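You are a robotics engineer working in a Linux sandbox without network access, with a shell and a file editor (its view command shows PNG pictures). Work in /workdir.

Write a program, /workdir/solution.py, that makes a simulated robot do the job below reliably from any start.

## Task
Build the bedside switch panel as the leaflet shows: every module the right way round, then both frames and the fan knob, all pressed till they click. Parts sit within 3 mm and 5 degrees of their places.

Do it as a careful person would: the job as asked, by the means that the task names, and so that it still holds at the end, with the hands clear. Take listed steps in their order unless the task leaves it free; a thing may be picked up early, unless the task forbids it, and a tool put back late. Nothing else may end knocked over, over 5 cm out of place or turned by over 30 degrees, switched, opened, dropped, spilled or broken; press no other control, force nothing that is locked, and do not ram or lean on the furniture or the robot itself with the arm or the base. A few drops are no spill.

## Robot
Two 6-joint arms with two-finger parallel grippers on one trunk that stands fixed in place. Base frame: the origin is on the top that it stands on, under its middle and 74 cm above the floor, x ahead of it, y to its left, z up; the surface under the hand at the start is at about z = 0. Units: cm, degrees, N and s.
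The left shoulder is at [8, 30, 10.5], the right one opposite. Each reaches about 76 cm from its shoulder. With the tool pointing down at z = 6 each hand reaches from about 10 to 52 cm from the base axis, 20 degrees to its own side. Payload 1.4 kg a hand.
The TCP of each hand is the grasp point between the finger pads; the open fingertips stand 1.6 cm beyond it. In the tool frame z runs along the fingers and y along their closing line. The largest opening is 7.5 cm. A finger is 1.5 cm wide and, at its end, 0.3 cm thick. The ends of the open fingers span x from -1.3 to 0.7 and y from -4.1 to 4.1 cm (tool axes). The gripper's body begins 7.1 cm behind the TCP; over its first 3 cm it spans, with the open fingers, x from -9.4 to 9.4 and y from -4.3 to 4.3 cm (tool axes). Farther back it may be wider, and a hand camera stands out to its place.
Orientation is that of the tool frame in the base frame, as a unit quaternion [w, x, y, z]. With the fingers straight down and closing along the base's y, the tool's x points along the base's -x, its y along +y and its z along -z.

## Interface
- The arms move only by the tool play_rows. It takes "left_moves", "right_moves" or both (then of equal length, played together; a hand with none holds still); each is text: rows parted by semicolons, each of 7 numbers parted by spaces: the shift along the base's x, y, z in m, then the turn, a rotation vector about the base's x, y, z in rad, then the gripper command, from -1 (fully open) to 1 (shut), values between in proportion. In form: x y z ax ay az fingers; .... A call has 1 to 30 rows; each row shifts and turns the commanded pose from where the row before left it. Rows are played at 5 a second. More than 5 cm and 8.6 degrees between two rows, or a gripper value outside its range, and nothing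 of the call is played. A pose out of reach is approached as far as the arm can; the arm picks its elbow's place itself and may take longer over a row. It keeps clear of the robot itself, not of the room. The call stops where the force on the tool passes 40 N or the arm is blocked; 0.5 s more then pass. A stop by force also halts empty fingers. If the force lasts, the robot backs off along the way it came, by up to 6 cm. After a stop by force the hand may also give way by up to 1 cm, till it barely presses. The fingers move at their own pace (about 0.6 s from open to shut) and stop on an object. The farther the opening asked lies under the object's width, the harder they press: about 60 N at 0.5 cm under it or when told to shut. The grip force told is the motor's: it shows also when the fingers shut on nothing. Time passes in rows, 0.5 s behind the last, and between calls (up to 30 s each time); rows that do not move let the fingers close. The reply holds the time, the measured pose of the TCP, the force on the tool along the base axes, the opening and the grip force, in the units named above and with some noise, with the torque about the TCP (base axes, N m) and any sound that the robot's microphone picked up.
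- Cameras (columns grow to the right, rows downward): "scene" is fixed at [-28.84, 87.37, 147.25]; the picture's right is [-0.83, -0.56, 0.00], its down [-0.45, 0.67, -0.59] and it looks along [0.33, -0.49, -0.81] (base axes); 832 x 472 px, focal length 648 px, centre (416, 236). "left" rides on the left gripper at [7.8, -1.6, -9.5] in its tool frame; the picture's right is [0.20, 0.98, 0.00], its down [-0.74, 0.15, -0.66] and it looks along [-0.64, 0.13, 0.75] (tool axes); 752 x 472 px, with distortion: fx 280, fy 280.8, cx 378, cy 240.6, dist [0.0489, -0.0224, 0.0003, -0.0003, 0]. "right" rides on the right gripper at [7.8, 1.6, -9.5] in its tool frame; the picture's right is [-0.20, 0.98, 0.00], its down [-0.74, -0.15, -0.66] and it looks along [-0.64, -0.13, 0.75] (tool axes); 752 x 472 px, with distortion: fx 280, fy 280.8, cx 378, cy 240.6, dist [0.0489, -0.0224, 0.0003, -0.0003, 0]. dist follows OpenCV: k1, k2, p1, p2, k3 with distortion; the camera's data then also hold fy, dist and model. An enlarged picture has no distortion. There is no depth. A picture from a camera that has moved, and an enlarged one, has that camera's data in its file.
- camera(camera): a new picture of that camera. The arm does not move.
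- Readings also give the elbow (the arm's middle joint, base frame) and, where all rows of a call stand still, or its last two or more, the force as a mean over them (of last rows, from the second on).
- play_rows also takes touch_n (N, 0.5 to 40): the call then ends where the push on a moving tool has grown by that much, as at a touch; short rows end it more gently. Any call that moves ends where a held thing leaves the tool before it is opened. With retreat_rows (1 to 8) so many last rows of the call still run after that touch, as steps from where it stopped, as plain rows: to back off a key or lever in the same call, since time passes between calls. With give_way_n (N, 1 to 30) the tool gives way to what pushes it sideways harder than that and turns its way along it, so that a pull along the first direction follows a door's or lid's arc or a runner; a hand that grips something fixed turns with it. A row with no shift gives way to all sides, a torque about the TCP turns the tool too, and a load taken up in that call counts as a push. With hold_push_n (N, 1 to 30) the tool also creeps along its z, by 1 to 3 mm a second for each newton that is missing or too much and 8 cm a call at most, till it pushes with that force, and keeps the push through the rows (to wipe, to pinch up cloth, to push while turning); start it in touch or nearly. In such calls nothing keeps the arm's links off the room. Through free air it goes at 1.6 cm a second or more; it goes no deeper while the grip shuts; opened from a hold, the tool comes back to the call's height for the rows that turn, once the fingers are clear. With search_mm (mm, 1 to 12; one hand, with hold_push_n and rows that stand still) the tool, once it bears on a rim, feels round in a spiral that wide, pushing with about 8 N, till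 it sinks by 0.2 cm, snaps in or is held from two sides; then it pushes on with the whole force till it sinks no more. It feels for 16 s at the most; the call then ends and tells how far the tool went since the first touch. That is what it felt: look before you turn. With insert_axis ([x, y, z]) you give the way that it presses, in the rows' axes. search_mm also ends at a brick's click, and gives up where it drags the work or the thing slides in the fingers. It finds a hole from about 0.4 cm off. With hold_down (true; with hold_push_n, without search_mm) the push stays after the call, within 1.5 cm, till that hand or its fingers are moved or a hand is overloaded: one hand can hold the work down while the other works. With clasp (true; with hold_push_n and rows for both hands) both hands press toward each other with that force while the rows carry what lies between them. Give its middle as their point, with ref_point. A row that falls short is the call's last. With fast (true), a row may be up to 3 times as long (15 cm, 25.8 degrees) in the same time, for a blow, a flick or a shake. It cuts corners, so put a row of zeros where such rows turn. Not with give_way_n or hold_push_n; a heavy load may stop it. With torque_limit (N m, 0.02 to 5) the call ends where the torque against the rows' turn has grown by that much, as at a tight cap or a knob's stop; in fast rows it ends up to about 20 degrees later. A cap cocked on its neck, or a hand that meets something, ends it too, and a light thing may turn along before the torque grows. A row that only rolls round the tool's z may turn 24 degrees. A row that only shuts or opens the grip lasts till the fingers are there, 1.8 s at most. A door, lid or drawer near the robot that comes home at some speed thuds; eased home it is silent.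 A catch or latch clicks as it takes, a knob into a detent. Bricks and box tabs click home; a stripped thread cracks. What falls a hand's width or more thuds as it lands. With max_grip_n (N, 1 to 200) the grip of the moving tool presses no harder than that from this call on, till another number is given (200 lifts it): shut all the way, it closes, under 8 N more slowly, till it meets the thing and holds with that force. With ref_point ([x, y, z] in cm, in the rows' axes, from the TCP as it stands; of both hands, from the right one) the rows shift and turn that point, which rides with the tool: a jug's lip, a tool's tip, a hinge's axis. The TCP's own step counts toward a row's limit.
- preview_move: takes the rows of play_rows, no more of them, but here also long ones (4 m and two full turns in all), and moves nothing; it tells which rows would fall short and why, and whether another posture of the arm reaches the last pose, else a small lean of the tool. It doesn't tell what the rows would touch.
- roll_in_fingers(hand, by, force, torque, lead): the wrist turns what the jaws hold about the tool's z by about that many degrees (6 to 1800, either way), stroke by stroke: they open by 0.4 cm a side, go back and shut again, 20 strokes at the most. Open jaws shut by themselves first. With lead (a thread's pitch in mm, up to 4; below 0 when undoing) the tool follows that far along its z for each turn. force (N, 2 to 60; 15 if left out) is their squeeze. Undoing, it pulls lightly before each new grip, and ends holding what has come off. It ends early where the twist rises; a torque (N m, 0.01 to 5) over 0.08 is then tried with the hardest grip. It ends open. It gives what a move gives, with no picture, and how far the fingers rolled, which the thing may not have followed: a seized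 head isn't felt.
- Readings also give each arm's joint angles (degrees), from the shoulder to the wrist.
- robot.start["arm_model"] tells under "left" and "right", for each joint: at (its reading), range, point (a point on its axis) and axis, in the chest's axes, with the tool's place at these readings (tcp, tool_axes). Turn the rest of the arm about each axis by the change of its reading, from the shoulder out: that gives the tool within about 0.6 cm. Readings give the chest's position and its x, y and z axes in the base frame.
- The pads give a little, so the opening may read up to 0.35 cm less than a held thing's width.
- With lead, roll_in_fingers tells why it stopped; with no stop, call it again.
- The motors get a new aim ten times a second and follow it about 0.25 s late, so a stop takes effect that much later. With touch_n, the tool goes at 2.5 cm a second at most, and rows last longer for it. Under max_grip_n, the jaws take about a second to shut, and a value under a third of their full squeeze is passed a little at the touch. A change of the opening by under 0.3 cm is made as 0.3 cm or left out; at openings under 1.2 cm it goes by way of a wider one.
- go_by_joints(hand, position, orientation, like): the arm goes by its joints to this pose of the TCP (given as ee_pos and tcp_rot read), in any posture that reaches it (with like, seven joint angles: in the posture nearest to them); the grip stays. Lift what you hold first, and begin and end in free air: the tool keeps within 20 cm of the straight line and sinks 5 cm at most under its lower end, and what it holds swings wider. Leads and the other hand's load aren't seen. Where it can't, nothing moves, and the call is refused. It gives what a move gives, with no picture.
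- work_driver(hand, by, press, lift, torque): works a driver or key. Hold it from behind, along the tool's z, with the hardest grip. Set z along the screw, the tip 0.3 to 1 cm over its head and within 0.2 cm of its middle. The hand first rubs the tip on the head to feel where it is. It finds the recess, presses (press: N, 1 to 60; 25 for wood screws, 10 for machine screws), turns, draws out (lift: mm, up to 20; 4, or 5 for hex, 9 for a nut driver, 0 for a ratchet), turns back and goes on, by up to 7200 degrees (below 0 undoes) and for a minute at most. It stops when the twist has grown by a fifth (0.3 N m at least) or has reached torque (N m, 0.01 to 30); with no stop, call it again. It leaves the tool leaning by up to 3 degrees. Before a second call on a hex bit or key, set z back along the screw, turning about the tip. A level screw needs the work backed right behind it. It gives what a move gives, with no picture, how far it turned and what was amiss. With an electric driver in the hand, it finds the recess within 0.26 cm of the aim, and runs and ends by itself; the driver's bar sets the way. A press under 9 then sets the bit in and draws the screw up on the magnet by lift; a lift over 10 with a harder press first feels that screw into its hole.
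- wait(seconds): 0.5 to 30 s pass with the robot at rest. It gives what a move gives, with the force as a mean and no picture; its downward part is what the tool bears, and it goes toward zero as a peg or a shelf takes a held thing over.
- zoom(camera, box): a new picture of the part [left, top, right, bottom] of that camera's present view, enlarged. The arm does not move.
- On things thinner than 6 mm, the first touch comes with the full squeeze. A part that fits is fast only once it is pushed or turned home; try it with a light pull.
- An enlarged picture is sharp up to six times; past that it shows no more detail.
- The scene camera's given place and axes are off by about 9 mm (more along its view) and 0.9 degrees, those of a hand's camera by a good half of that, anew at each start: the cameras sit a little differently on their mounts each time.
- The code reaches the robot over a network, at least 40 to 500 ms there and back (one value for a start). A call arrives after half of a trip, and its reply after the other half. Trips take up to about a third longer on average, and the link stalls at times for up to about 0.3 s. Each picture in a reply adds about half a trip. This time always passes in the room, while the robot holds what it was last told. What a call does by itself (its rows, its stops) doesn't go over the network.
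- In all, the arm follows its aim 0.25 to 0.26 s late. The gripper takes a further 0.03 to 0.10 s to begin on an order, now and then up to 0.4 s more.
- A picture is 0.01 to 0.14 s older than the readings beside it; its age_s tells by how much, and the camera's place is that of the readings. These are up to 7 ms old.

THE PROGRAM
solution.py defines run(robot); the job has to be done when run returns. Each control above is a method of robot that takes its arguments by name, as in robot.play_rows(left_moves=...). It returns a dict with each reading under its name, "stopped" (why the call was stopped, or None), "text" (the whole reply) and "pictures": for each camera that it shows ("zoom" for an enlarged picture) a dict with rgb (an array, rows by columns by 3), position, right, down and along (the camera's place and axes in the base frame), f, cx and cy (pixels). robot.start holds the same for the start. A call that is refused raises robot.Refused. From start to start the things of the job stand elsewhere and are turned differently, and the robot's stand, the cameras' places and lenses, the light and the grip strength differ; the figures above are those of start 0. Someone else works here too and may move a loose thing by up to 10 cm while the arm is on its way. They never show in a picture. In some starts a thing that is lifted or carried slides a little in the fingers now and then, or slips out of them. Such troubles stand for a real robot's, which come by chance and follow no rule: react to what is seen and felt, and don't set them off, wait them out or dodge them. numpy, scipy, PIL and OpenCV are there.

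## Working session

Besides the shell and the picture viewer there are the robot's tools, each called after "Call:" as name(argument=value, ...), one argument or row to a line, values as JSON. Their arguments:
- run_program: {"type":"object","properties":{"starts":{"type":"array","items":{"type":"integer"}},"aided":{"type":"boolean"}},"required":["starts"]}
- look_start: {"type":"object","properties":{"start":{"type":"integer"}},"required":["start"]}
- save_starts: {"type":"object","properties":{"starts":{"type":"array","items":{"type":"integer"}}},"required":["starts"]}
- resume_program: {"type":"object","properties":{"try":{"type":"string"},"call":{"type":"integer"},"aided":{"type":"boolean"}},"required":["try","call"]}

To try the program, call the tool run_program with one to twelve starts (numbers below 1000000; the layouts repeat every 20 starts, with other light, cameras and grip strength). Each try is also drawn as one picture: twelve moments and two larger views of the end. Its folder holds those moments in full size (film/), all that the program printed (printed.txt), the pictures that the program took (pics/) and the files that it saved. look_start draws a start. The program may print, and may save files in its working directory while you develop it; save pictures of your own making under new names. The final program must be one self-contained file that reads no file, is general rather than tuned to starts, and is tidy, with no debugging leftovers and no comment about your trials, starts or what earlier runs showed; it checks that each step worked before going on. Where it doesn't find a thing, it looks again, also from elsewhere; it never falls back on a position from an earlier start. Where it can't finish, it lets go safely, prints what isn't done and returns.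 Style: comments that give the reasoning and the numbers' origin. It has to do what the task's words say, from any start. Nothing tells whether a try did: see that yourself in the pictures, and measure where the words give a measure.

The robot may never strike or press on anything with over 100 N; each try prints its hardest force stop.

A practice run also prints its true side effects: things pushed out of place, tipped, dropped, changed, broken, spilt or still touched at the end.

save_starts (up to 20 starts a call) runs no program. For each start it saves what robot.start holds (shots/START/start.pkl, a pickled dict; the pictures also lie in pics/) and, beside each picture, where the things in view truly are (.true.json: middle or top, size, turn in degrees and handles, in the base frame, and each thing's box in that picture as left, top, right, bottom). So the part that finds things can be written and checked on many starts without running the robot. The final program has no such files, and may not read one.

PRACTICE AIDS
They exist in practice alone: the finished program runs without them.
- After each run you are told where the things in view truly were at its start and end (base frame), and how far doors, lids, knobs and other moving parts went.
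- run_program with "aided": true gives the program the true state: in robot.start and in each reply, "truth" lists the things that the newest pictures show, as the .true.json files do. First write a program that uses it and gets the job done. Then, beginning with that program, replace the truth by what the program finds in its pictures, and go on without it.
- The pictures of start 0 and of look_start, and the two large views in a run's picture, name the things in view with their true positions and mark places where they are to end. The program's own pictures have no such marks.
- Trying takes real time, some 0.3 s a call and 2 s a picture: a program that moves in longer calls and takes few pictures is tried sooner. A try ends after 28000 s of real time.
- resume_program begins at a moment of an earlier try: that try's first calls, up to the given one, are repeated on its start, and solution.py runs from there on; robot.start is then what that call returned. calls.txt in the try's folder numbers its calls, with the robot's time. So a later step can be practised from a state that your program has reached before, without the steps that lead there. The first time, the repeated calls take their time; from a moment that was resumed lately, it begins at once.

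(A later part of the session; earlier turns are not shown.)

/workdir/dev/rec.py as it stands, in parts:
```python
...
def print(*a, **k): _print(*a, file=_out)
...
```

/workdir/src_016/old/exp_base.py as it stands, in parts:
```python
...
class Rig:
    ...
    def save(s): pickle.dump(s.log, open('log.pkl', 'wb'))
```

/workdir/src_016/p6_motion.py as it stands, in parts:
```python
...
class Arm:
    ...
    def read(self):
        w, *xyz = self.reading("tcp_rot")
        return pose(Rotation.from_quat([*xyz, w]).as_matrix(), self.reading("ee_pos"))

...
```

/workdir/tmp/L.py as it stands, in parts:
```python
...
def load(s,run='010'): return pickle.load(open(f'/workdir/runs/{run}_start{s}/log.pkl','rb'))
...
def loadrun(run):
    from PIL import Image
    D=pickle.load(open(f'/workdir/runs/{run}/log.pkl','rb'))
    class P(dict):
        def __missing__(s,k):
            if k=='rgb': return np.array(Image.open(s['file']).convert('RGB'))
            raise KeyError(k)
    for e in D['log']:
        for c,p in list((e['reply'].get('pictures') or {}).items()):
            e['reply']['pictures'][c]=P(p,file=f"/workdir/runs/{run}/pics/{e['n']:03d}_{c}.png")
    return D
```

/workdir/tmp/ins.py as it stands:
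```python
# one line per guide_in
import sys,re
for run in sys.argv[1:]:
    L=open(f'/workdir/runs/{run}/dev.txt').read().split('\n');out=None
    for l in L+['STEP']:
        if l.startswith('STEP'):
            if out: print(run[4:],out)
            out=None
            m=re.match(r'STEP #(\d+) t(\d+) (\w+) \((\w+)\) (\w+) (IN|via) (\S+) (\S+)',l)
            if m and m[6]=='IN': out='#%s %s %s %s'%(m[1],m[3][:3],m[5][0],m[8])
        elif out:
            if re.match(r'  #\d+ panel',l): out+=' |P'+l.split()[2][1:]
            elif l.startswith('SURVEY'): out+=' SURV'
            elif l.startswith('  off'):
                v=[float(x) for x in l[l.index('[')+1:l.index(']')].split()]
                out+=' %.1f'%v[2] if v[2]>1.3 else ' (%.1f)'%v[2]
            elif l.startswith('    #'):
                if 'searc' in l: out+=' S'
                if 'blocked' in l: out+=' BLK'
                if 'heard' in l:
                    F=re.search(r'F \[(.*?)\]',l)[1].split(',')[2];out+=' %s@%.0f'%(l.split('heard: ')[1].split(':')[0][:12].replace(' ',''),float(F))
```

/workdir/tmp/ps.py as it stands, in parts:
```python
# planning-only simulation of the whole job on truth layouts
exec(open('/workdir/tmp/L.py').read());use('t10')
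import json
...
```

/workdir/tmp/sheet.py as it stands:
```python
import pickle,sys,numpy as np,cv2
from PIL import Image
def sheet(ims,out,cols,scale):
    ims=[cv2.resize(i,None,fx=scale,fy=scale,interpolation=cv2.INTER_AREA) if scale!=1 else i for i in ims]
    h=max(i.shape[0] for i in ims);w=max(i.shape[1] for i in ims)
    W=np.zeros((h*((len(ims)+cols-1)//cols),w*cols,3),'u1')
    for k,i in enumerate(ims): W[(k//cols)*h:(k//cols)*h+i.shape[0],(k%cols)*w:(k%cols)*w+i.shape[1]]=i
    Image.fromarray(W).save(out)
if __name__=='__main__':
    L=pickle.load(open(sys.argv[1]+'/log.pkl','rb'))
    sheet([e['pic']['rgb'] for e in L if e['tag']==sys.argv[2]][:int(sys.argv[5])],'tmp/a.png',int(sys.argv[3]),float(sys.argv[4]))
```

```bash
cd /workdir; sed -n '233,248p;272,291p' runs/013_start0/printed.txt | cut -c1-170;  python3 tmp/ins.py 016_start{12,13,15,17} | cut -c1-170 | grep -v "SURV.*SURV"
```

```text
  hand 0.87 167 [ 0.1   0.01  0.01 -0.09  0.16  0.01]
  panel 0.73 408 [-0.    0.03  0.21 -0.66  0.11  0.02] [np.float64(0.63), np.float64(0.64)]
  off [ 0.12  0.06  2.1  -0.08 -0.1  -0.21] 
  off [-0.04  0.02  1.65  0.21  0.23  0.37] 
  off [ 0.08  0.07  0.09 -0.09 -0.27 -0.05] 
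  off [-0.02 -0.06  0.28 -0.5  -1.   -0.23] 
  hand 0.85 164 [-0.05 -0.01 -0.02 -0.05  0.25  0.14]
  panel 0.72 405 [-0.   -0.03  0.23 -0.6   0.1  -0.  ] [np.float64(0.62), np.float64(0.63)]
  off [-0.06  0.13  1.76  0.51  0.54 -0.2 ] 
  off [ 0.11  0.08  1.8  -0.02 -0.1   0.51] 
  off [-0.12 -0.05  1.65  0.33  0.06 -0.04] 
  off [ 0.06  0.04  0.03 -0.3  -0.27 -0.24] 
  off [ 0.08  0.05  0.33 -0.71 -1.   -0.26] 
    #603 t1041 right=30 touch=10 p [28.58, 4.36, 6.27] F [0.4, 0.8, -0.2] w 5.7 59.7 row 11 (right): the force on the tool changed by as much as  
    #604 t1042 right=30 touch=10 p [28.5, 4.36, 6.06] F [-0.4, -1.0, -0.4] w 5.7 59.4 row 5 (right): the force on the tool changed by as much as w 
    #605 t1044 right=30 touch=10 p [28.6, 4.36, 6.1] F [2.4, 3.6, 1.8] w 5.7 59.5 row 4 (right): the force on the tool changed by as much as w 
  hand 0.87 177 [ 0.01 -0.02 -0.01  0.06  0.   -0.14]
  panel 0.84 432 [ 0.01 -0.04  0.16 -0.29 -0.14  0.  ] [np.float64(0.72), np.float64(0.67)]
  off [-0.05  0.1   2.1  -0.03 -0.1  -0.02] 
  off [ 0.04  0.02  1.83  0.06 -0.18 -0.02] 
  off [ 0.03 -0.    0.05 -0.27  0.14  0.14] 
    #698 t1136 left_=1 p [28.57, 4.19, 5.65] F [0.7, 0.3, 18.6] w 5.7 59.7  heard: snap
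  off [ 0.15  0.05 -0.06 -0.44  0.62  0.14] snap
STEP #701 t1140 knob (knob) left IN -5 -5 w2.8 sure [ 28.28 -14.07   1.58] [37.14  4.42  7.2 ] c0.4
  again 0.84 44 [-0.21  0.04  0.18  0.29 -0.16 -1.13]
  hand 0.92 26 [-0.01  0.12  0.02  0.36 -0.1   0.01]
  panel 0.85 324 [-0.2   0.21  0.05 -0.32 -0.02  0.26] [np.float64(0.74), np.float64(0.77)]
  off [-0.14 -0.08  1.78  0.02 -0.2  -0.2 ] 
  off [0.09 0.13 1.38 0.09 0.18 0.2 ] 
  off [ 0.1   0.03  1.34 -0.11 -0.09  0.12] 
  off [-0.09  0.07  0.76 -0.43 -0.25 -0.03] 
    #716 t1174 left_=5 hold_=10 searc=4 p [36.95, 4.1, 8.11] F [-0.2, -1.1, 0.6] w 2.62 59.8 row 5 (left): it sank and bears again, or is held from two s ince the first t
  off [-0.03  0.1  -0.21  0.37 -0.26 -0.21] 
    #721 t1179 left_=1 p [36.96, 4.17, 7.66] F [-2.5, 4.0, 14.9] w 2.62 60.2  heard: snap
  off [-0.15  0.2  -0.34 -0.35 -0.01 -0.04] snap
All modules, both frames and the knob clicked in.
start12 #38 reg r -10 |P.92 3.4 2.6 2.6 2.3 snap@16 (-0.0)
start12 #58 lam l 15 |P.93 3.5 2.7 2.5 2.4 2.1 S snap@15 (-0.0)
start12 #84 lam r -30 SURV
start12 #121 lam l 10 |P.91 3.3 2.8 2.1 S snap@14 (-0.0)
start12 #258 pri r -35 SURV
start12 #297 pri r -5 |P.88 3.1 2.8 snap@13 (-0.0)
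start12 #315 lam r -35 |P.87 3.4 2.6 2.5 2.5 2.2 S |P.90 3.1 2.9 2.6 2.5 snap@16 (0.1)
start12 #371 bla r 5 |P.88 3.1 2.5 1.8 S snap@14 (-0.1)
start12 #445 ser l 10 |P.87 2.9 2.9 snap@11 (-0.1)
start12 #487 cha l 5 |P.84 3.1 2.8 snap@13 (-0.0)
start12 #516 lam r 5 |P.87 3.3 2.9 2.5 2.5 snap@14 (-0.0)
start12 #536 soc l 15 |P.83 3.4 2.7 2.5 2.3 snap@18 (0.1)
start12 #558 fra r -10 |P.76 2.5 1.9 1.8 1.7 (-0.1) BLK (-0.0) |P.77 2.7 1.9 (-0.0) BLK (0.1) |P.78 3.0 1.9 1.6 1.4 1.7 S (-0.0) 8.7 S |P.75 2.1 1.6 1.7 1.4 S |P.77 2.4 2
start12 #694 fra r -10 |P.78 2.5 1.7 1.7 (-0.1) BLK (0.1) |P.78 2.8 1.9 (-0.0) BLK (0.1) |P.78 2.4 2.3 BLK (0.0) BLK (0.1) |P.78 2.9 2.0 BLK (0.1) BLK (0.3) |P.79 2.5 2.4
start12 #835 fra r -10 SURV
start12 #880 fra l 20 |P.69 2.7 2.2 2.2 2.2 2.2 S |P.68 2.4 2.3 2.2 2.2 2.3 S |P.72 2.3 2.2 2.2 2.2 2.3 S |P.67 2.4 2.3 2.2 2.2 2.2 S |P.70 2.3 2.3 2.2 2.2 2.3 S
start12 #951 fra r -10 SURV
start13 #38 reg r 0 |P.93 3.4 2.8 snap@16 (0.0)
start13 #56 lam l 15
start13 #59 lam l 15 |P.89 3.5 2.7 2.1 S snap@13 (-0.0)
start13 #91 lam r 0 |P.88 3.4 2.5 2.6 2.6 snap@12 (-0.1)
start13 #126 pri r -15 |P.88 3.1 2.7 2.5 (0.6) S pop@2 snap@8 (-0.1)
start13 #160 lam r 0 |P.90 3.4 2.7 snap@11 (0.0)
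start13 #177 bla l 5 |P.74 3.3 2.9 2.6 2.6 S |P.73 3.2 2.7 2.7 S snap@15 (0.4)
start13 #219 ser r 5 |P.84 3.4 2.8 snap@15 (-0.1)
start13 #248 cha l 5 |P.89 3.4 2.8 snap@13 (0.0)
start13 #279 lam l 0 |P.66 3.4 2.5 2.7 S snap@15 (0.2)
start13 #299 soc l 0 |P.77 3.3 2.9 snap@15 (-0.0)
start13 #317 fra r 0 |P.82 2.6 2.1 (-0.1) (-0.1) |P.75 2.8 1.9 1.7 1.7 (0.0) (0.0) |P.79 2.7 2.0 1.6 1.6 (0.1) (0.1) |P.78 2.8 2.0 1.8 (0.2) (0.2) |P.78 2.8 2.0 1.8 (0.1)
start13 #468 fra r 0 |P.82 2.8 2.0 1.8 (-0.1) (-0.1) |P.76 2.7 2.0 1.7 (0.1) (0.1) |P.77 2.8 2.0 1.7 1.7 (0.1) (0.1) |P.76 2.9 1.9 1.8 1.6 (0.1) (0.1) |P.77 2.6 2.1 1.7 (
start13 #619 fra r 0 |P.82 2.6 2.0 1.8 1.7 (-0.0) (-0.1) |P.81 2.6 1.9 1.7 1.6 (-0.1) (-0.1) |P.77 2.6 2.0 1.8 (0.0) (0.0) |P.79 2.6 2.0 1.6 1.6 (-0.0) (0.0) |P.77 2.6 2.
start13 #772 fra r 0 |P.81 2.8 2.0 (-0.1) (-0.1) |P.80 2.7 2.0 (-0.0) (-0.0) |P.76 2.8 2.1 1.8 1.6 (0.1) (0.1) |P.77 2.7 2.0 1.8 1.7 (0.2) (0.2) |P.82 2.9 1.9 1.7 1.7 (-0
start13 #922 fra r 0 |P.77 2.7 2.0 (0.1) (0.1) |P.79 2.8 2.1 (-0.0) (-0.0) |P.76 2.6 2.0 (0.1) (0.1) |P.80 2.7 2.0 1.8 (-0.0) (-0.0) |P.78 2.7 1.9 1.7 (0.2) (0.1)
start13 #1068 fra r 0 |P.80 2.8 2.0 1.8 (-0.0) (-0.1) |P.80 2.6 2.0 1.8 1.6 (-0.0) (-0.0) |P.77 2.8 2.0 (0.2) (0.1) |P.83 2.8 2.0 1.8 1.6 1.4 S (-0.0) (-0.0) |P.77 2.5 2.
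start13 #1220 fra r 0 |P.81 2.7 2.0 1.8 (-0.0) (-0.0) |P.81 2.6 2.0 (-0.0) (-0.1) |P.74 2.7 2.0 (0.1) (0.1) |P.78 2.7 2.0 (0.1) (0.1) |P.80 2.8 2.0 (0.2) (0.2)
start13 #1365 fra r 0 |P.81 2.7 2.1 1.9 1.6 (-0.1) (-0.1) |P.81 2.7 1.9 (-0.0) (-0.0) |P.82 2.8 1.9 1.8 1.7 (-0.0) (-0.0) |P.77 2.6 2.1 1.8 1.6 (0.1) (0.1) |P.82 2.8 2.1 
start13 #1517 fra r 0 |P.79 2.6 2.1 (0.1) (0.1) |P.78 2.8 2.0 1.8 (0.1) (0.1) |P.78 2.8 2.0 (0.0) (0.0) |P.77 2.9 2.0 1.8 (0.1) (0.1) |P.76 2.7 2.0 (0.2) (0.2)
start13 #1663 fra r 0 |P.82 2.8 2.0 (0.0) (0.0) |P.81 2.5 2.1 (0.0) (-0.0) |P.78 2.7 2.0 (0.1) (0.1) |P.80 2.6 2.1 (0.0) (0.0) |P.83 2.7 2.0 (-0.1) (-0.1)
start13 #1807 fra r 0 |P.84 2.7 2.0 (-0.1) (-0.1) |P.82 2.7 1.9 1.6 1.6 (-0.0) (-0.1) |P.82 2.6 1.9
start15 #183 reg r 0 |P.92 3.4 2.7 2.5 2.5 2.2 S |P.91 3.3 2.6 snap@18 (-0.0)
start15 #215 lam r -30
start15 #228 lam r 0 |P.89 3.1 3.0 snap@11 (-0.0)
start15 #258 lam r 5 |P.88 3.2 3.1 snap@15 (-0.1)
start15 #277 pri r -35 |P.91 3.4 2.8 snap@16 (0.0)
start15 #308 lam r -35 |P.91 3.1 2.9 2.6 2.5 snap@14 (0.3)
start15 #340 bla r 0 |P.90 3.3 2.8 snap@9 (-0.1)
start15 #381 ser r 0 |P.87 3.5 2.8 2.4 snap@10 (-0.1)
start15 #400 cha l 5 |P.84 3.4 2.6 snap@13 (-0.1)
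start15 #443 lam r 0 SURV
start15 #498 lam r 0 SURV
start15 #530 lam r 0
start15 #532 lam r 0 |P.81 2.7 2.7 2.6 2.6 2.6 S
start15 #560 lam r 0 |P.81 2.8 2.8 2.7 2.7 2.7 S SURV
start15 #629 lam r 0 SURV
start15 #680 lam r 0
start15 #693 lam r 0 SURV
start17 #49 reg r 5 |P.92 3.1 2.6 snap@19 (0.1)
start17 #68 lam l 5 |P.95 3.5 2.8 snap@13 (-0.0)
start17 #87 lam r 10 |P.84 3.5 2.6 2.4 2.5 S snap@16 (0.0)
start17 #121 pri r 0 |P.94 3.1 2.8 2.5 2.5 2.2 S snap@24 (0.1)
start17 #159 lam r 0 |P.87 2.9 2.9 2.6 S |P.89 3.2 2.8 2.4 snap@14 (0.1)
start17 #205 bla l 0 SURV
start17 #229 bla l 0 SURV
start17 #253 bla l 10 |P.87 3.3 2.6 2.6 2.6 snap@12 (-0.1)
start17 #285 ser r 5 |P.90 3.5 2.9 2.3 S snap@14 (0.0)
start17 #317 cha l 0 |P.84 3.4 2.8 (0.1) snap@25 (0.1)
start17 #373 lam r 0 |P.84 3.6 2.7 snap@21 (0.0)
start17 #405 soc r 0 |P.82 3.3 3.0 snap@16 (-0.0)
start17 #425 fra r 5 |P.75 2.6 1.7 (-0.1) (-0.0) |P.74 2.8 1.9 1.6 1.6 (-0.1) (-0.2) |P.75 2.8 2.4 1.7 (-0.1) (-0.1) |P.75 2.9 2.0 1.9 (-0.2) (-0.2) |P.74 2.6 2.0 (-0.1) 
start17 #574 fra r 5 |P.76 2.4 2.2 (-0.1) (-0.1) |P.73 2.6 2.1 (-0.0) (-0.1) |P.74 2.8 1.7 1.9 1.5 (-0.1) (-0.1) |P.75 2.2 2.1 1.8 1.8 (1.3) S (-0.1) (-0.1) |P.74 2.5 2.4
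start17 #726 fra r 5 |P.74 2.3 2.0 1.7 (-0.1) (-0.2) |P.76 2.6 2.2 1.7 (-0.1) (-0.1) |P.76 2.5 1.9 (-0.2) (-0.2) |P.76 2.4 2.1 1.9 1.3 S (-0.1) (-0.1) |P.75 2.5 2.0 1.8 1
start17 #877 fra r 5 |P.75 2.7 2.0 (-0.2) (-0.2) |P.75 2.5 1.9 1.9 (-0.1) (-0.1) |P.76 3.0 1.7 1.8 (-0.1) (-0.1) |P.75 2.5 1.8 (-0.1) (-0.1) |P.74 2.3 2.1 (-0.1) (-0.2)
start17 #1023 fra r 5 |P.75 2.4 2.0 (-0.1) (-0.2) |P.75 2.6 2.1 1.7 1.8 (1.2) S (-0.1) (-0.1) |P.76 2.7 1.9 (-0.1) (-0.1) |P.75 2.6 2.0 1.7 (-0.1) (-0.2) |P.75 2.6 2.4 1.
start17 #1174 fra r 5 |P.75 2.7 1.7 (-0.1) (-0.2) |P.75 2.5 2.2 1.8 1.6 (-0.1) (-0.1) |P.76 2.6 2.0 1.9 (-0.1) (-0.2) |P.74 2.5 1.9 1.9 1.8 (-0.1) (-0.2) |P.74 2.6 2.4 1.
start17 #1327 fra r 5 |P.75 2.8 2.1 (-0.2) (-0.2) |P.76 2.5 2.4 (-0.1) (-0.1) |P.75 2.4 2.2 2.0 (-0.1) (-0.1) |P.76 2.4 2.4 (1.1) S (-0.1) (-0.0) |P.76 2.6 1.7 1.8 (-0.0)
start17 #1475 fra r 5 |P.75 2.7 2.3 (-0.1) (-0.1) |P.75 2.7 2.1 1.8 1.5 (-0.1) (-0.1) |P.76 2.7 2.2 1.7 1.7 (-0.1) (-0.1) |P.77 2.5 2.3 1.8 (-0.1) (-0.1) |P.75 2.3 2.3 1.
start17 #1625 fra r 5 SURV
start17 #1668 fra l 5
```

```bash
cd /workdir; ls runs/013_start0/pics | sed -n '1,3p'; python3 - <<'EOF'
from PIL import Image
import glob
def z(run,a,b): return [f for f in sorted(glob.glob(f'/workdir/runs/{run}/pics/*zoom.png')) if a<=int(f.split('/')[-1].split('_')[0])<=b]
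F=z('013_start0',495,504)+z('013_start0',517,526)
print(F)
im=[Image.open(f).convert('RGB') for f in F][:4]
w,h=im[0].size;c=Image.new('RGB',(2*w,2*h))
for i,x in enumerate(im): c.paste(x.point(lambda v:255*(v/255)**0.6),(i%2*w,i//2*h))
c.save('/workdir/tmp/a.png');print(c.size)
EOF
ls tmp/*.png | head -50; ls pics | head
```

```text
000_left.json
000_left.png
000_right.json
['/workdir/runs/013_start0/pics/518_zoom.png', '/workdir/runs/013_start0/pics/523_zoom.png']
(1504, 944)
tmp/a.png
tmp/b.png
tmp/f11.png
tmp/f3.png
tmp/f4.png
tmp/scenes0.png
tmp/scenes12.png
tmp/scenes18.png
tmp/scenes6.png
```

View /workdir/tmp/a.png

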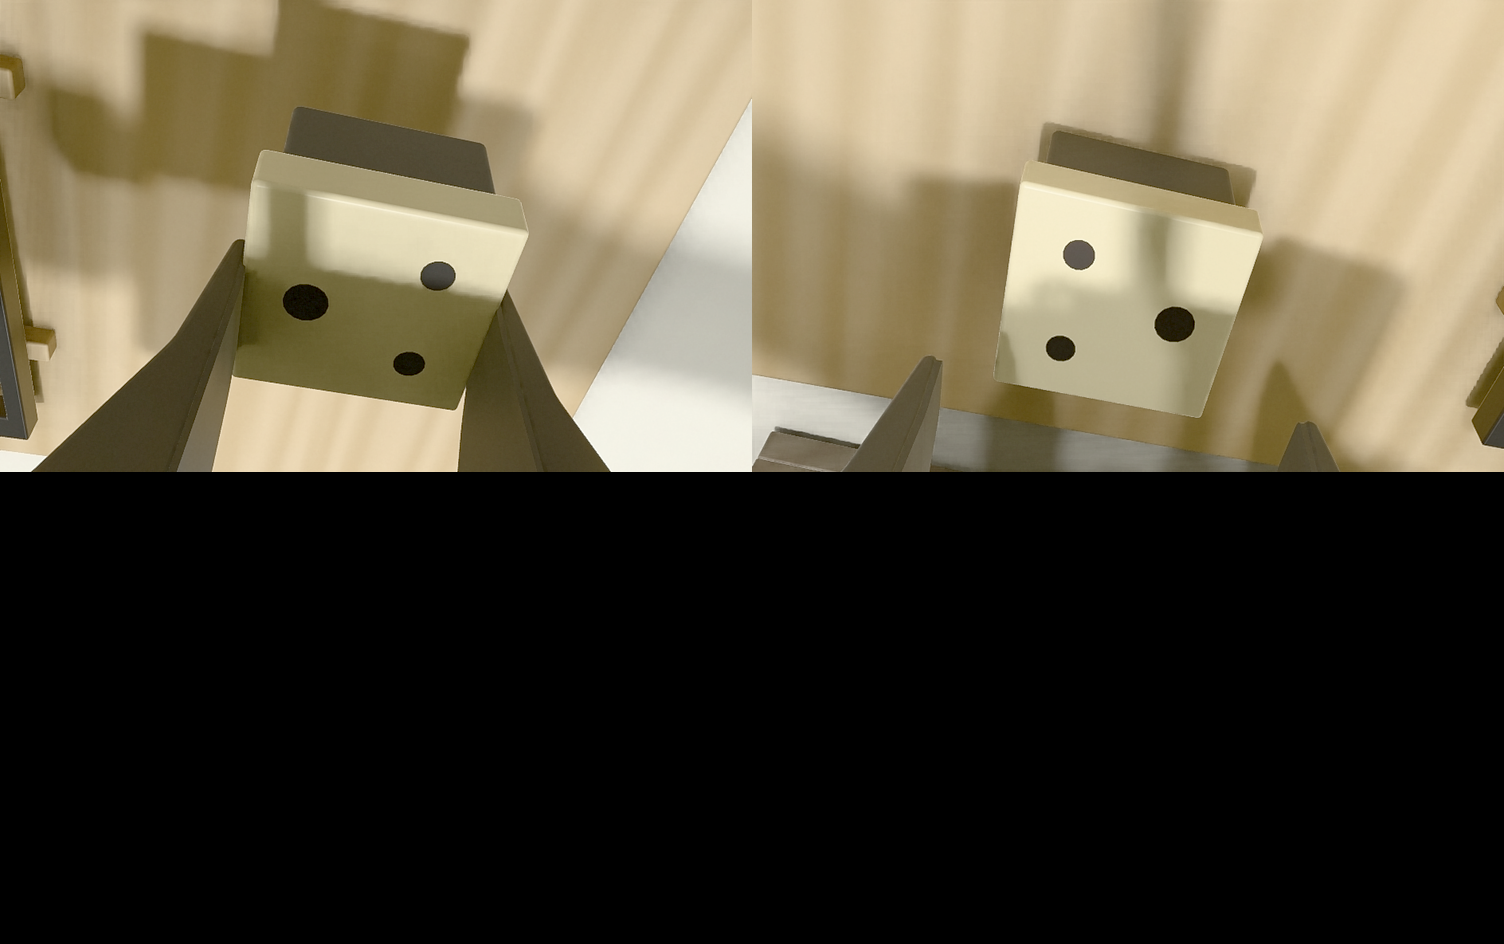

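```bash
cd /workdir; ls runs/016_start6/pics/*zoom.png | sed 's/.*\///;s/_zoom.png//' | tr '\n' ' ' | cut -c1-600; echo; grep -n zoom runs/016_start6/calls.txt | sed -n '1,3p;26,32p' | cut -c1-100; grep -E "#[0-9]+ (again|hand)" runs/016_start6/dev.txt | awk '{print $1}' | tr '\n' ' ' | cut -c1-300; echo;  grep -E "STEP" runs/016_start6/dev.txt | sed -n '15,22p'
```

```text
051 058 075 082 099 1009 1023 1039 1051 1068 1075 107 1086 1096 1108 1119 1134 1140 1153 1168 1179 1190 1206 120 1212 1227 1242 1255 1268 1284 128 1290 1299 1315 144 151 157 159 166 183 189 207 214 232 239 244 247 253 268 276 281 289 294 296 303 319 325 339 345 374 402 431 459 494 500 529 558 588 616 649 655 669 683 695 714 728 774 780 792 805 821 832 848 855 867 881 893 903 916 922 937 953 965 975 989 995 

40:40 75.9 s zoom
46:46 86.2 s zoom
59:59 111.8 s zoom
248:248 449.3 s zoom
253:253 462.4 s zoom
255:255 468.6 s zoom
261:261 478.3 s zoom
276:276 506.2 s zoom
282:282 516.4 s zoom
295:295 539.3 s zoom
#40 #46 #59 #65 #79 #85 #97 #103 #117 #123 #128 #130 #136 #151 #157 #173 #179 #196 #202 #207 #209 #215 #229 #236 #241 #248 #253 #255 #261 #276 #282 #295 #301 #328 #355 #383 #410 #443 #449 #477 #505 #534 #561 #593 #599 #612 #626 #637 #656 #669 #714 #720 #732 #744 #760 #770 #786 #792 #804 #818 #829 #8

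STEP #251 t456 lamp (lamp) right IN -1 0 w4.5 ? [ 32.33 -19.37   2.42] [23.16 -1.43  5.27] c0.5
STEP #253 t462 lamp (lamp) right IN 2 0 w4.5 sure [ 32.42 -19.26   2.39] [23.16 -1.43  5.27] c0.5
STEP #273 t499 socket (socket) left IN 6 5 w4.5 sure [33.96 23.4   2.44] [22.86 -4.71  5.27] c0.6
STEP #292 t532 frame (frame) right IN 5 5 w5.8 sure [ 43.57 -26.3    2.05] [31.99 -1.47  4.97] c0.6
STEP #441 t763 frame (frame) right IN 5 5 w5.8 sure [31.99 -1.11  4.9 ] [31.92 -1.2   4.97] c0.7
STEP #591 t1003 frame (frame) right IN 5 5 w5.8 sure [31.63 -1.36  5.9 ] [31.93 -1.2   4.97] c0.7
STEP #667 t1189 frame (frame) right IN 7 5 w5.8 sure [31.93 -1.35  6.61] [31.93 -1.2   4.97] c0.6
STEP #712 t1250 frame (frame) left IN 5 5 w5.8 sure [43.49 23.63  1.94] [32.08 -1.39  4.97] c0.8
```

```bash
cd /workdir; python3 - <<'EOF'
p='tmp/L.py';s=open(p).read()
s=s.replace('''    for e in D['log']:
        for c,p in list((e['reply'].get('pictures') or {}).items()):
            e['reply']['pictures'][c]=P(p,file=f"/workdir/runs/{run}/pics/{e['n']:03d}_{c}.png")''','''    files={}
    for f in sorted(glob.glob(f'/workdir/runs/{run}/pics/*.png'),key=lambda f:int(os.path.basename(f).split('_')[0])):
        n,c=os.path.basename(f)[:-4].split('_')
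        if int(n)>0: files.setdefault(c,[]).append(f)
    for e in D['log']:
        for c,p in list((e['reply'].get('pictures') or {}).items()):
            e['reply']['pictures'][c]=P(p,file=files[c].pop(0))
    assert not any(files.values()),{c:len(f) for c,f in files.items()}''')
open(p,'w').write(s)
EOF
cat > tmp/pic.py <<'EOF'
exec(open('/workdir/tmp/L.py').read())
from PIL import Image
ims=[]
for a in sys.argv[1:]:
    if not a.isdigit(): D=loadrun(a);continue
    e=[e for e in D['log'] if e['n']==int(a)][0]
    ims.append((255*(list(e['reply']['pictures'].values())[0]['rgb']/255.)**.6).astype('u1'))
w,h=752,472;cols=2 if len(ims)<5 else 3;c=Image.new('RGB',(cols*w,-(-len(ims)//cols)*h))
for i,x in enumerate(ims): c.paste(Image.fromarray(x),(i%cols*w,i//cols*h))
(c if cols==2 else c.resize((c.width*2//3,c.height*2//3),Image.LANCZOS)).save('/workdir/tmp/a.png')
EOF
python3 tmp/pic.py 016_start6 295 714 301 328; ls runs/016_start6/pics | head -12
```

```text
000_left.json
000_left.png
000_right.json
000_right.png
000_scene.json
000_scene.png
002_left.json
002_left.png
004_left.json
004_left.png
007_left.json
007_left.png
```

View /workdir/tmp/a.png

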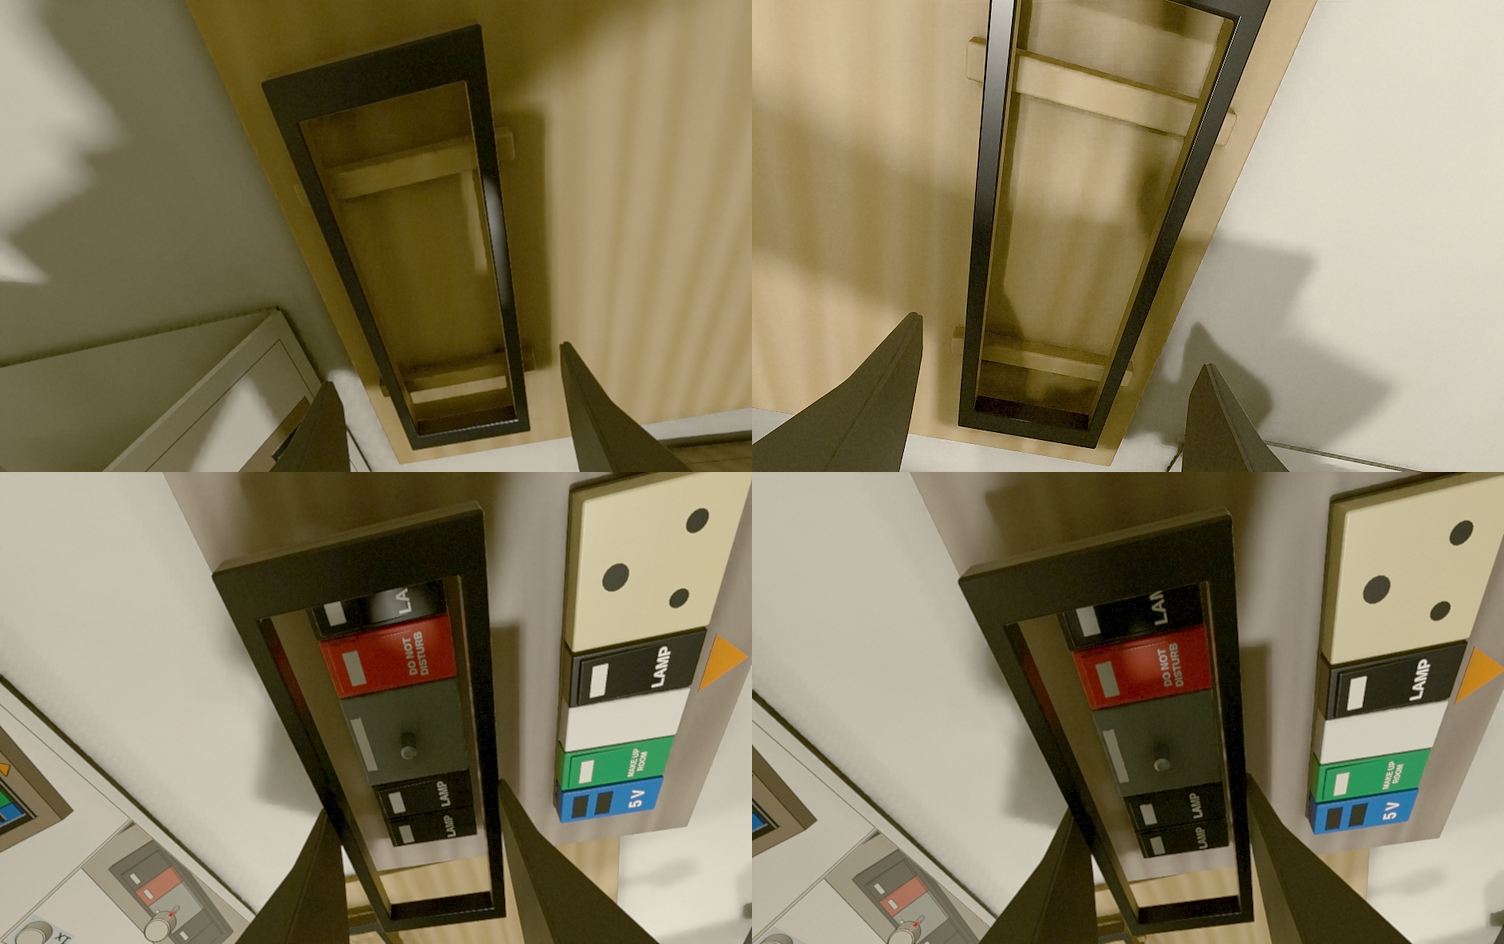

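```bash
cd /workdir; cat > tmp/rt.py <<'EOF'
# raw calls with truth of the parts near the tool (height, tilt) and the panel
import pickle,sys,numpy as np
np.set_printoptions(precision=1, suppress=True, linewidth=200)
D=pickle.load(open(f'/workdir/runs/{sys.argv[1]}/log.pkl','rb'))
rng=[tuple(map(int,a.split('-'))) for a in sys.argv[2:]];last={}
for e in D['log']:
    if any(a<=e['n']<=b for a,b in rng):
        kw=e['kw'];r=e['reply']
        if e['name']!='play_rows': print(e['n'],e['name']);continue
        h='left' if 'left_moves' in kw else 'right'
        rows=np.array([list(map(float,x.split())) for x in kw[h+'_moves'].split(';')])
        T=[t for t in r.get('truth',[]) if np.linalg.norm(np.subtract(t['centre'],r[h+'_ee_pos'])[:2])<5 and 'board' not in t['name'] or 'panel' in t['name']]
        T.sort(key=lambda t:('panel' in t['name'],np.linalg.norm(np.subtract(t['centre'],r[h+'_ee_pos'])[:2])))
        f=lambda v:','.join('%.1f'%x for x in v)
        S=['%s %s y%.0f t%.0f'%(t['name'][:5].strip(),f(t['centre']),t['yaw'],t['tilt']) for t in T]
        print(e['n'],'dz%.1f'%(rows[:,2].sum()*100),'T' if 'touch_n' in kw else 'S' if 'search_mm' in kw else '-','p %.2f,%.2f,%.2f'%tuple(r[h+'_ee_pos']),'F',f(r[h+'_wrist_force']),'w%.2f'%r[h+'_grip_width'],(r['stopped'] or '')[19:40],r.get('heard',''),'|',' | '.join(s for s in S if s not in last));last=S
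EOF
python3 tmp/rt.py 016_start5 63-106; python3 tmp/rt.py 016_start7 133-160
```

```text
63 dz0.0 - p 33.62,30.11,4.73 F 0.0,0.0,1.7 w4.40   | lamp 33.7,30.5,2.5 y-90 t0 | switc 33.3,-1.3,2.1 y-81 t0
64 dz4.3 - p 33.37,30.16,8.72 F -1.4,-0.5,-2.3 w4.40   | lamp 33.4,30.5,6.4 y-90 t1
65 dz1.6 - p 36.79,2.77,10.71 F -1.2,1.2,-1.3 w4.40   | lamp 36.9,2.9,8.4 y-81 t1 | fan r 37.6,-0.7,4.2 y-81 t0
66 zoom
67 dz-1.5 - p 37.06,2.54,9.54 F -0.4,-0.6,1.1 w4.40   | lamp 37.1,2.6,7.2 y-81 t0
68 dz-0.7 - p 36.98,2.60,8.46 F 0.6,-0.3,0.6 w4.40   | lamp 37.0,2.7,6.1 y-81 t0
69 dz-1.3 - p 36.93,2.47,7.47 F 2.3,-3.1,3.7 w4.40   | lamp 37.0,2.6,5.1 y-81 t0
70 dz-1.3 - p 37.00,2.54,6.69 F 1.7,-0.8,7.3 w4.40   | lamp 37.1,2.6,4.4 y-81 t0
71 dz-1.3 - p 36.93,2.53,6.62 F -2.3,2.5,6.3 w4.40   | lamp 37.1,2.6,4.3 y-81 t0
72 dz-1.1 - p 36.91,2.53,6.57 F -0.3,-0.3,12.8 w4.40   | 
73 dz-1.1 - p 36.85,2.48,6.48 F 0.3,-0.1,16.3 w4.40   | 
74 dz4.1 - p 37.01,2.58,6.66 F -1.8,0.6,0.4 w4.40   | 
75 dz0.0 S p 36.96,2.48,6.54 F -5.2,2.9,7.1 w4.40   | lamp 37.1,2.6,4.3 y-81 t1
76 dz3.8 - p 37.06,2.21,8.66 F -2.0,1.7,-1.1 w4.40   | lamp 37.2,2.4,6.3 y-81 t1
77 dz1.6 - p 37.48,2.00,10.00 F -3.2,1.7,-2.1 w4.40   | lamp 37.6,2.1,7.7 y-81 t1
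78 dz0.3 - p 36.98,2.26,9.82 F 2.3,-3.6,0.8 w4.40   | lamp 37.0,2.3,7.4 y-81 t1
79 zoom
80 dz-0.5 - p 36.94,2.85,9.27 F 1.7,-1.8,1.2 w4.40   | lamp 37.0,2.9,6.9 y-81 t0
81 dz-0.4 - p 37.04,2.69,9.21 F -1.4,0.7,-0.2 w4.40   | lamp 37.1,2.8,6.9 y-81 t1
82 dz-2.0 - p 36.96,2.57,7.74 F -0.1,-0.8,1.0 w4.40   | lamp 37.0,2.7,5.4 y-81 t1
83 dz-1.3 - p 37.02,2.52,6.72 F 1.1,0.4,5.0 w4.40   | lamp 37.1,2.6,4.4 y-81 t1
84 dz-1.3 - p 37.00,2.53,6.66 F 0.7,0.1,7.4 w4.40   | lamp 37.1,2.6,4.4 y-81 t0
85 dz-1.1 - p 36.93,2.48,6.58 F 0.7,-0.8,10.9 w4.40   | lamp 37.1,2.6,4.3 y-81 t0
86 dz-1.1 - p 36.93,2.56,6.51 F 1.6,-1.2,15.5 w4.40   | 
87 dz-1.1 - p 36.83,2.49,6.39 F -1.7,0.6,17.9 w4.40   | lamp 37.1,2.6,4.3 y-81 t1
88 dz-1.1 - p 36.71,2.48,6.23 F -1.1,1.7,24.4 w4.40   | 
89 dz-1.1 - p 36.71,2.65,5.86 F -0.2,1.1,25.3 w4.40   | lamp 37.1,2.6,4.2 y-81 t0
90 dz-1.3 - p 36.64,2.65,5.31 F -0.8,0.6,27.3 w4.40   | lamp 37.1,2.6,3.9 y-81 t0
91 dz7.4 - p 37.00,2.54,6.17 F -1.0,-0.4,3.6 w4.40   | lamp 37.1,2.6,3.9 y-81 t1
92 dz0.2 - p 37.08,2.47,5.73 F 1.1,-1.2,0.3 w5.10   | 
93 dz0.0 - p 37.06,2.48,5.70 F 0.6,-0.9,2.5 w4.47   | switc 33.4,-1.3,2.1 y-81 t0
94 dz-0.3 - p 37.08,2.48,5.67 F -3.9,3.3,1.8 w4.47   | lamp 37.1,2.6,3.9 y-81 t0
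95 dz-1.9 - p 36.95,2.42,5.62 F -2.6,1.5,7.3 w4.47   | 
96 dz-1.1 - p 36.94,2.42,5.58 F -0.7,1.4,12.4 w4.47   | 
97 dz-1.1 - p 36.96,2.46,5.50 F -1.0,0.7,16.4 w4.47   | 
98 dz-1.1 - p 36.89,2.39,5.43 F 0.4,0.2,21.2 w4.47  pop | 
99 dz-1.0 - p 36.84,2.53,5.27 F -1.6,1.1,24.1 w4.47   | 
100 dz-1.1 - p 36.73,2.59,4.91 F -0.3,0.7,27.6 w4.47   | 
101 dz-1.3 - p 36.73,2.63,4.72 F 1.2,-0.8,32.7 w4.47   | lamp 37.1,2.6,3.8 y-81 t0
102 dz7.8 - p 37.06,2.48,5.68 F 2.4,-1.8,6.8 w4.47   | lamp 37.1,2.6,3.9 y-81 t1
103 dz4.3 - p 37.08,2.70,6.75 F -2.5,1.9,-11.6 w4.47   | lamp 37.1,2.8,4.8 y-81 t3 | fan r 37.6,-0.5,5.0 y-81 t3 | switc 33.4,-1.0,2.8 y-81 t4
104 dz3.2 - p 37.19,2.77,8.74 F -2.4,1.7,-13.0 w4.47   | lamp 37.3,3.1,6.7 y-81 t9 | fan r 37.8,-0.3,6.8 y-81 t8 | switc 33.6,-0.5,4.1 y-81 t12
105 dz1.2 - p 37.23,2.75,8.94 F -0.4,0.2,-14.2 w4.47   | lamp 37.3,3.1,6.9 y-81 t10 | fan r 37.8,-0.3,6.9 y-81 t9 | switc 33.6,-0.4,4.3 y-81 t12
106 dz0.9 - p 37.06,2.72,10.74 F -4.8,3.2,-14.6 w4.42   | lamp 37.2,3.1,8.8 y-81 t12 | fan r 37.7,-0.3,8.7 y-81 t11 | switc 33.5,-0.2,5.7 y-81 t15
133 dz0.0 - p 18.91,11.90,4.23 F 0.2,0.8,-0.1 w4.40   | priva 18.3,12.5,1.7 y-119 t1 | switc 31.6,-5.5,2.1 y-93 t0
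134 dz4.3 - p 19.05,12.07,9.00 F -2.0,-5.8,-1.1 w4.40   | priva 18.4,12.9,6.5 y-119 t2
135 dz1.0 - p 36.10,-9.34,9.61 F -1.2,-0.9,-0.6 w4.40   | priva 35.8,-9.2,7.6 y-93 t2 | fan r 35.9,-5.7,4.2 y-93 t0
136 zoom
137 dz-0.8 - p 36.03,-9.37,8.91 F 1.5,2.1,0.2 w4.40   | priva 35.6,-9.0,6.9 y-92 t1
138 dz-0.5 - p 36.12,-9.34,8.51 F -0.4,0.0,0.2 w4.40   | priva 35.7,-9.0,6.6 y-92 t1
139 dz-0.3 - p 36.00,-9.23,8.48 F 2.6,1.9,0.7 w4.40   | priva 35.7,-9.0,6.5 y-92 t1
140 dz-0.3 - p 36.10,-9.24,8.28 F 1.3,0.6,1.2 w4.40   | priva 35.8,-9.0,6.3 y-92 t1
141 dz-1.5 - p 36.08,-9.28,6.97 F 1.1,0.9,4.0 w4.40   | priva 35.8,-9.0,5.1 y-92 t1
142 dz-1.3 - p 36.06,-9.23,6.25 F 1.3,0.2,7.3 w4.40   | priva 35.8,-9.0,4.3 y-92 t1
143 dz-1.0 - p 36.02,-9.21,6.18 F -1.5,-1.7,7.8 w4.40   | 
144 dz-0.9 - p 35.99,-9.20,6.06 F 1.3,0.1,11.8 w4.40   | priva 35.8,-9.0,4.2 y-92 t1
145 dz-1.0 - p 35.97,-9.18,5.75 F 1.1,-0.4,16.0 w4.40   | priva 35.8,-9.0,3.9 y-92 t1
146 dz-1.1 - p 35.98,-9.22,5.66 F -0.1,-0.7,20.5 w4.40   | 
147 dz-0.9 - p 35.84,-9.20,5.57 F 0.5,-1.7,24.6 w4.40   | 
148 dz-0.9 - p 35.72,-9.30,5.22 F 2.1,-0.3,28.8 w4.40   | 
149 dz-1.1 - p 35.70,-9.30,5.08 F 0.6,-0.9,34.4 w4.40   | 
150 dz6.5 - p 36.11,-9.30,5.82 F 3.0,2.6,6.4 w4.40   | 
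151 dz0.2 - p 36.09,-9.24,5.63 F -0.3,-0.3,2.9 w5.08   | 
152 dz0.0 - p 36.02,-9.28,5.64 F -0.6,-0.4,3.8 w4.46   | 
153 dz-0.4 - p 36.01,-9.26,5.62 F -3.3,-2.1,3.9 w4.46   | 
154 dz-1.4 - p 35.95,-9.22,5.60 F 0.2,-1.2,10.9 w4.46   | 
155 dz-0.9 - p 35.98,-9.25,5.57 F -1.0,-0.7,15.2 w4.46   | 
156 dz-0.9 - p 35.89,-9.19,5.52 F 0.0,-0.2,18.0 w4.46   | 
157 dz-0.9 - p 35.88,-9.21,5.48 F -1.8,-2.2,21.6 w4.46   | 
158 dz-0.9 - p 35.75,-9.28,5.31 F -1.1,-1.8,26.1 w4.46   | 
159 dz-1.0 - p 35.69,-9.36,4.97 F -2.6,-0.7,28.6 w4.46   | 
160 dz-1.1 - p 35.64,-9.33,4.92 F 0.7,0.5,35.2 w4.46   | 
```

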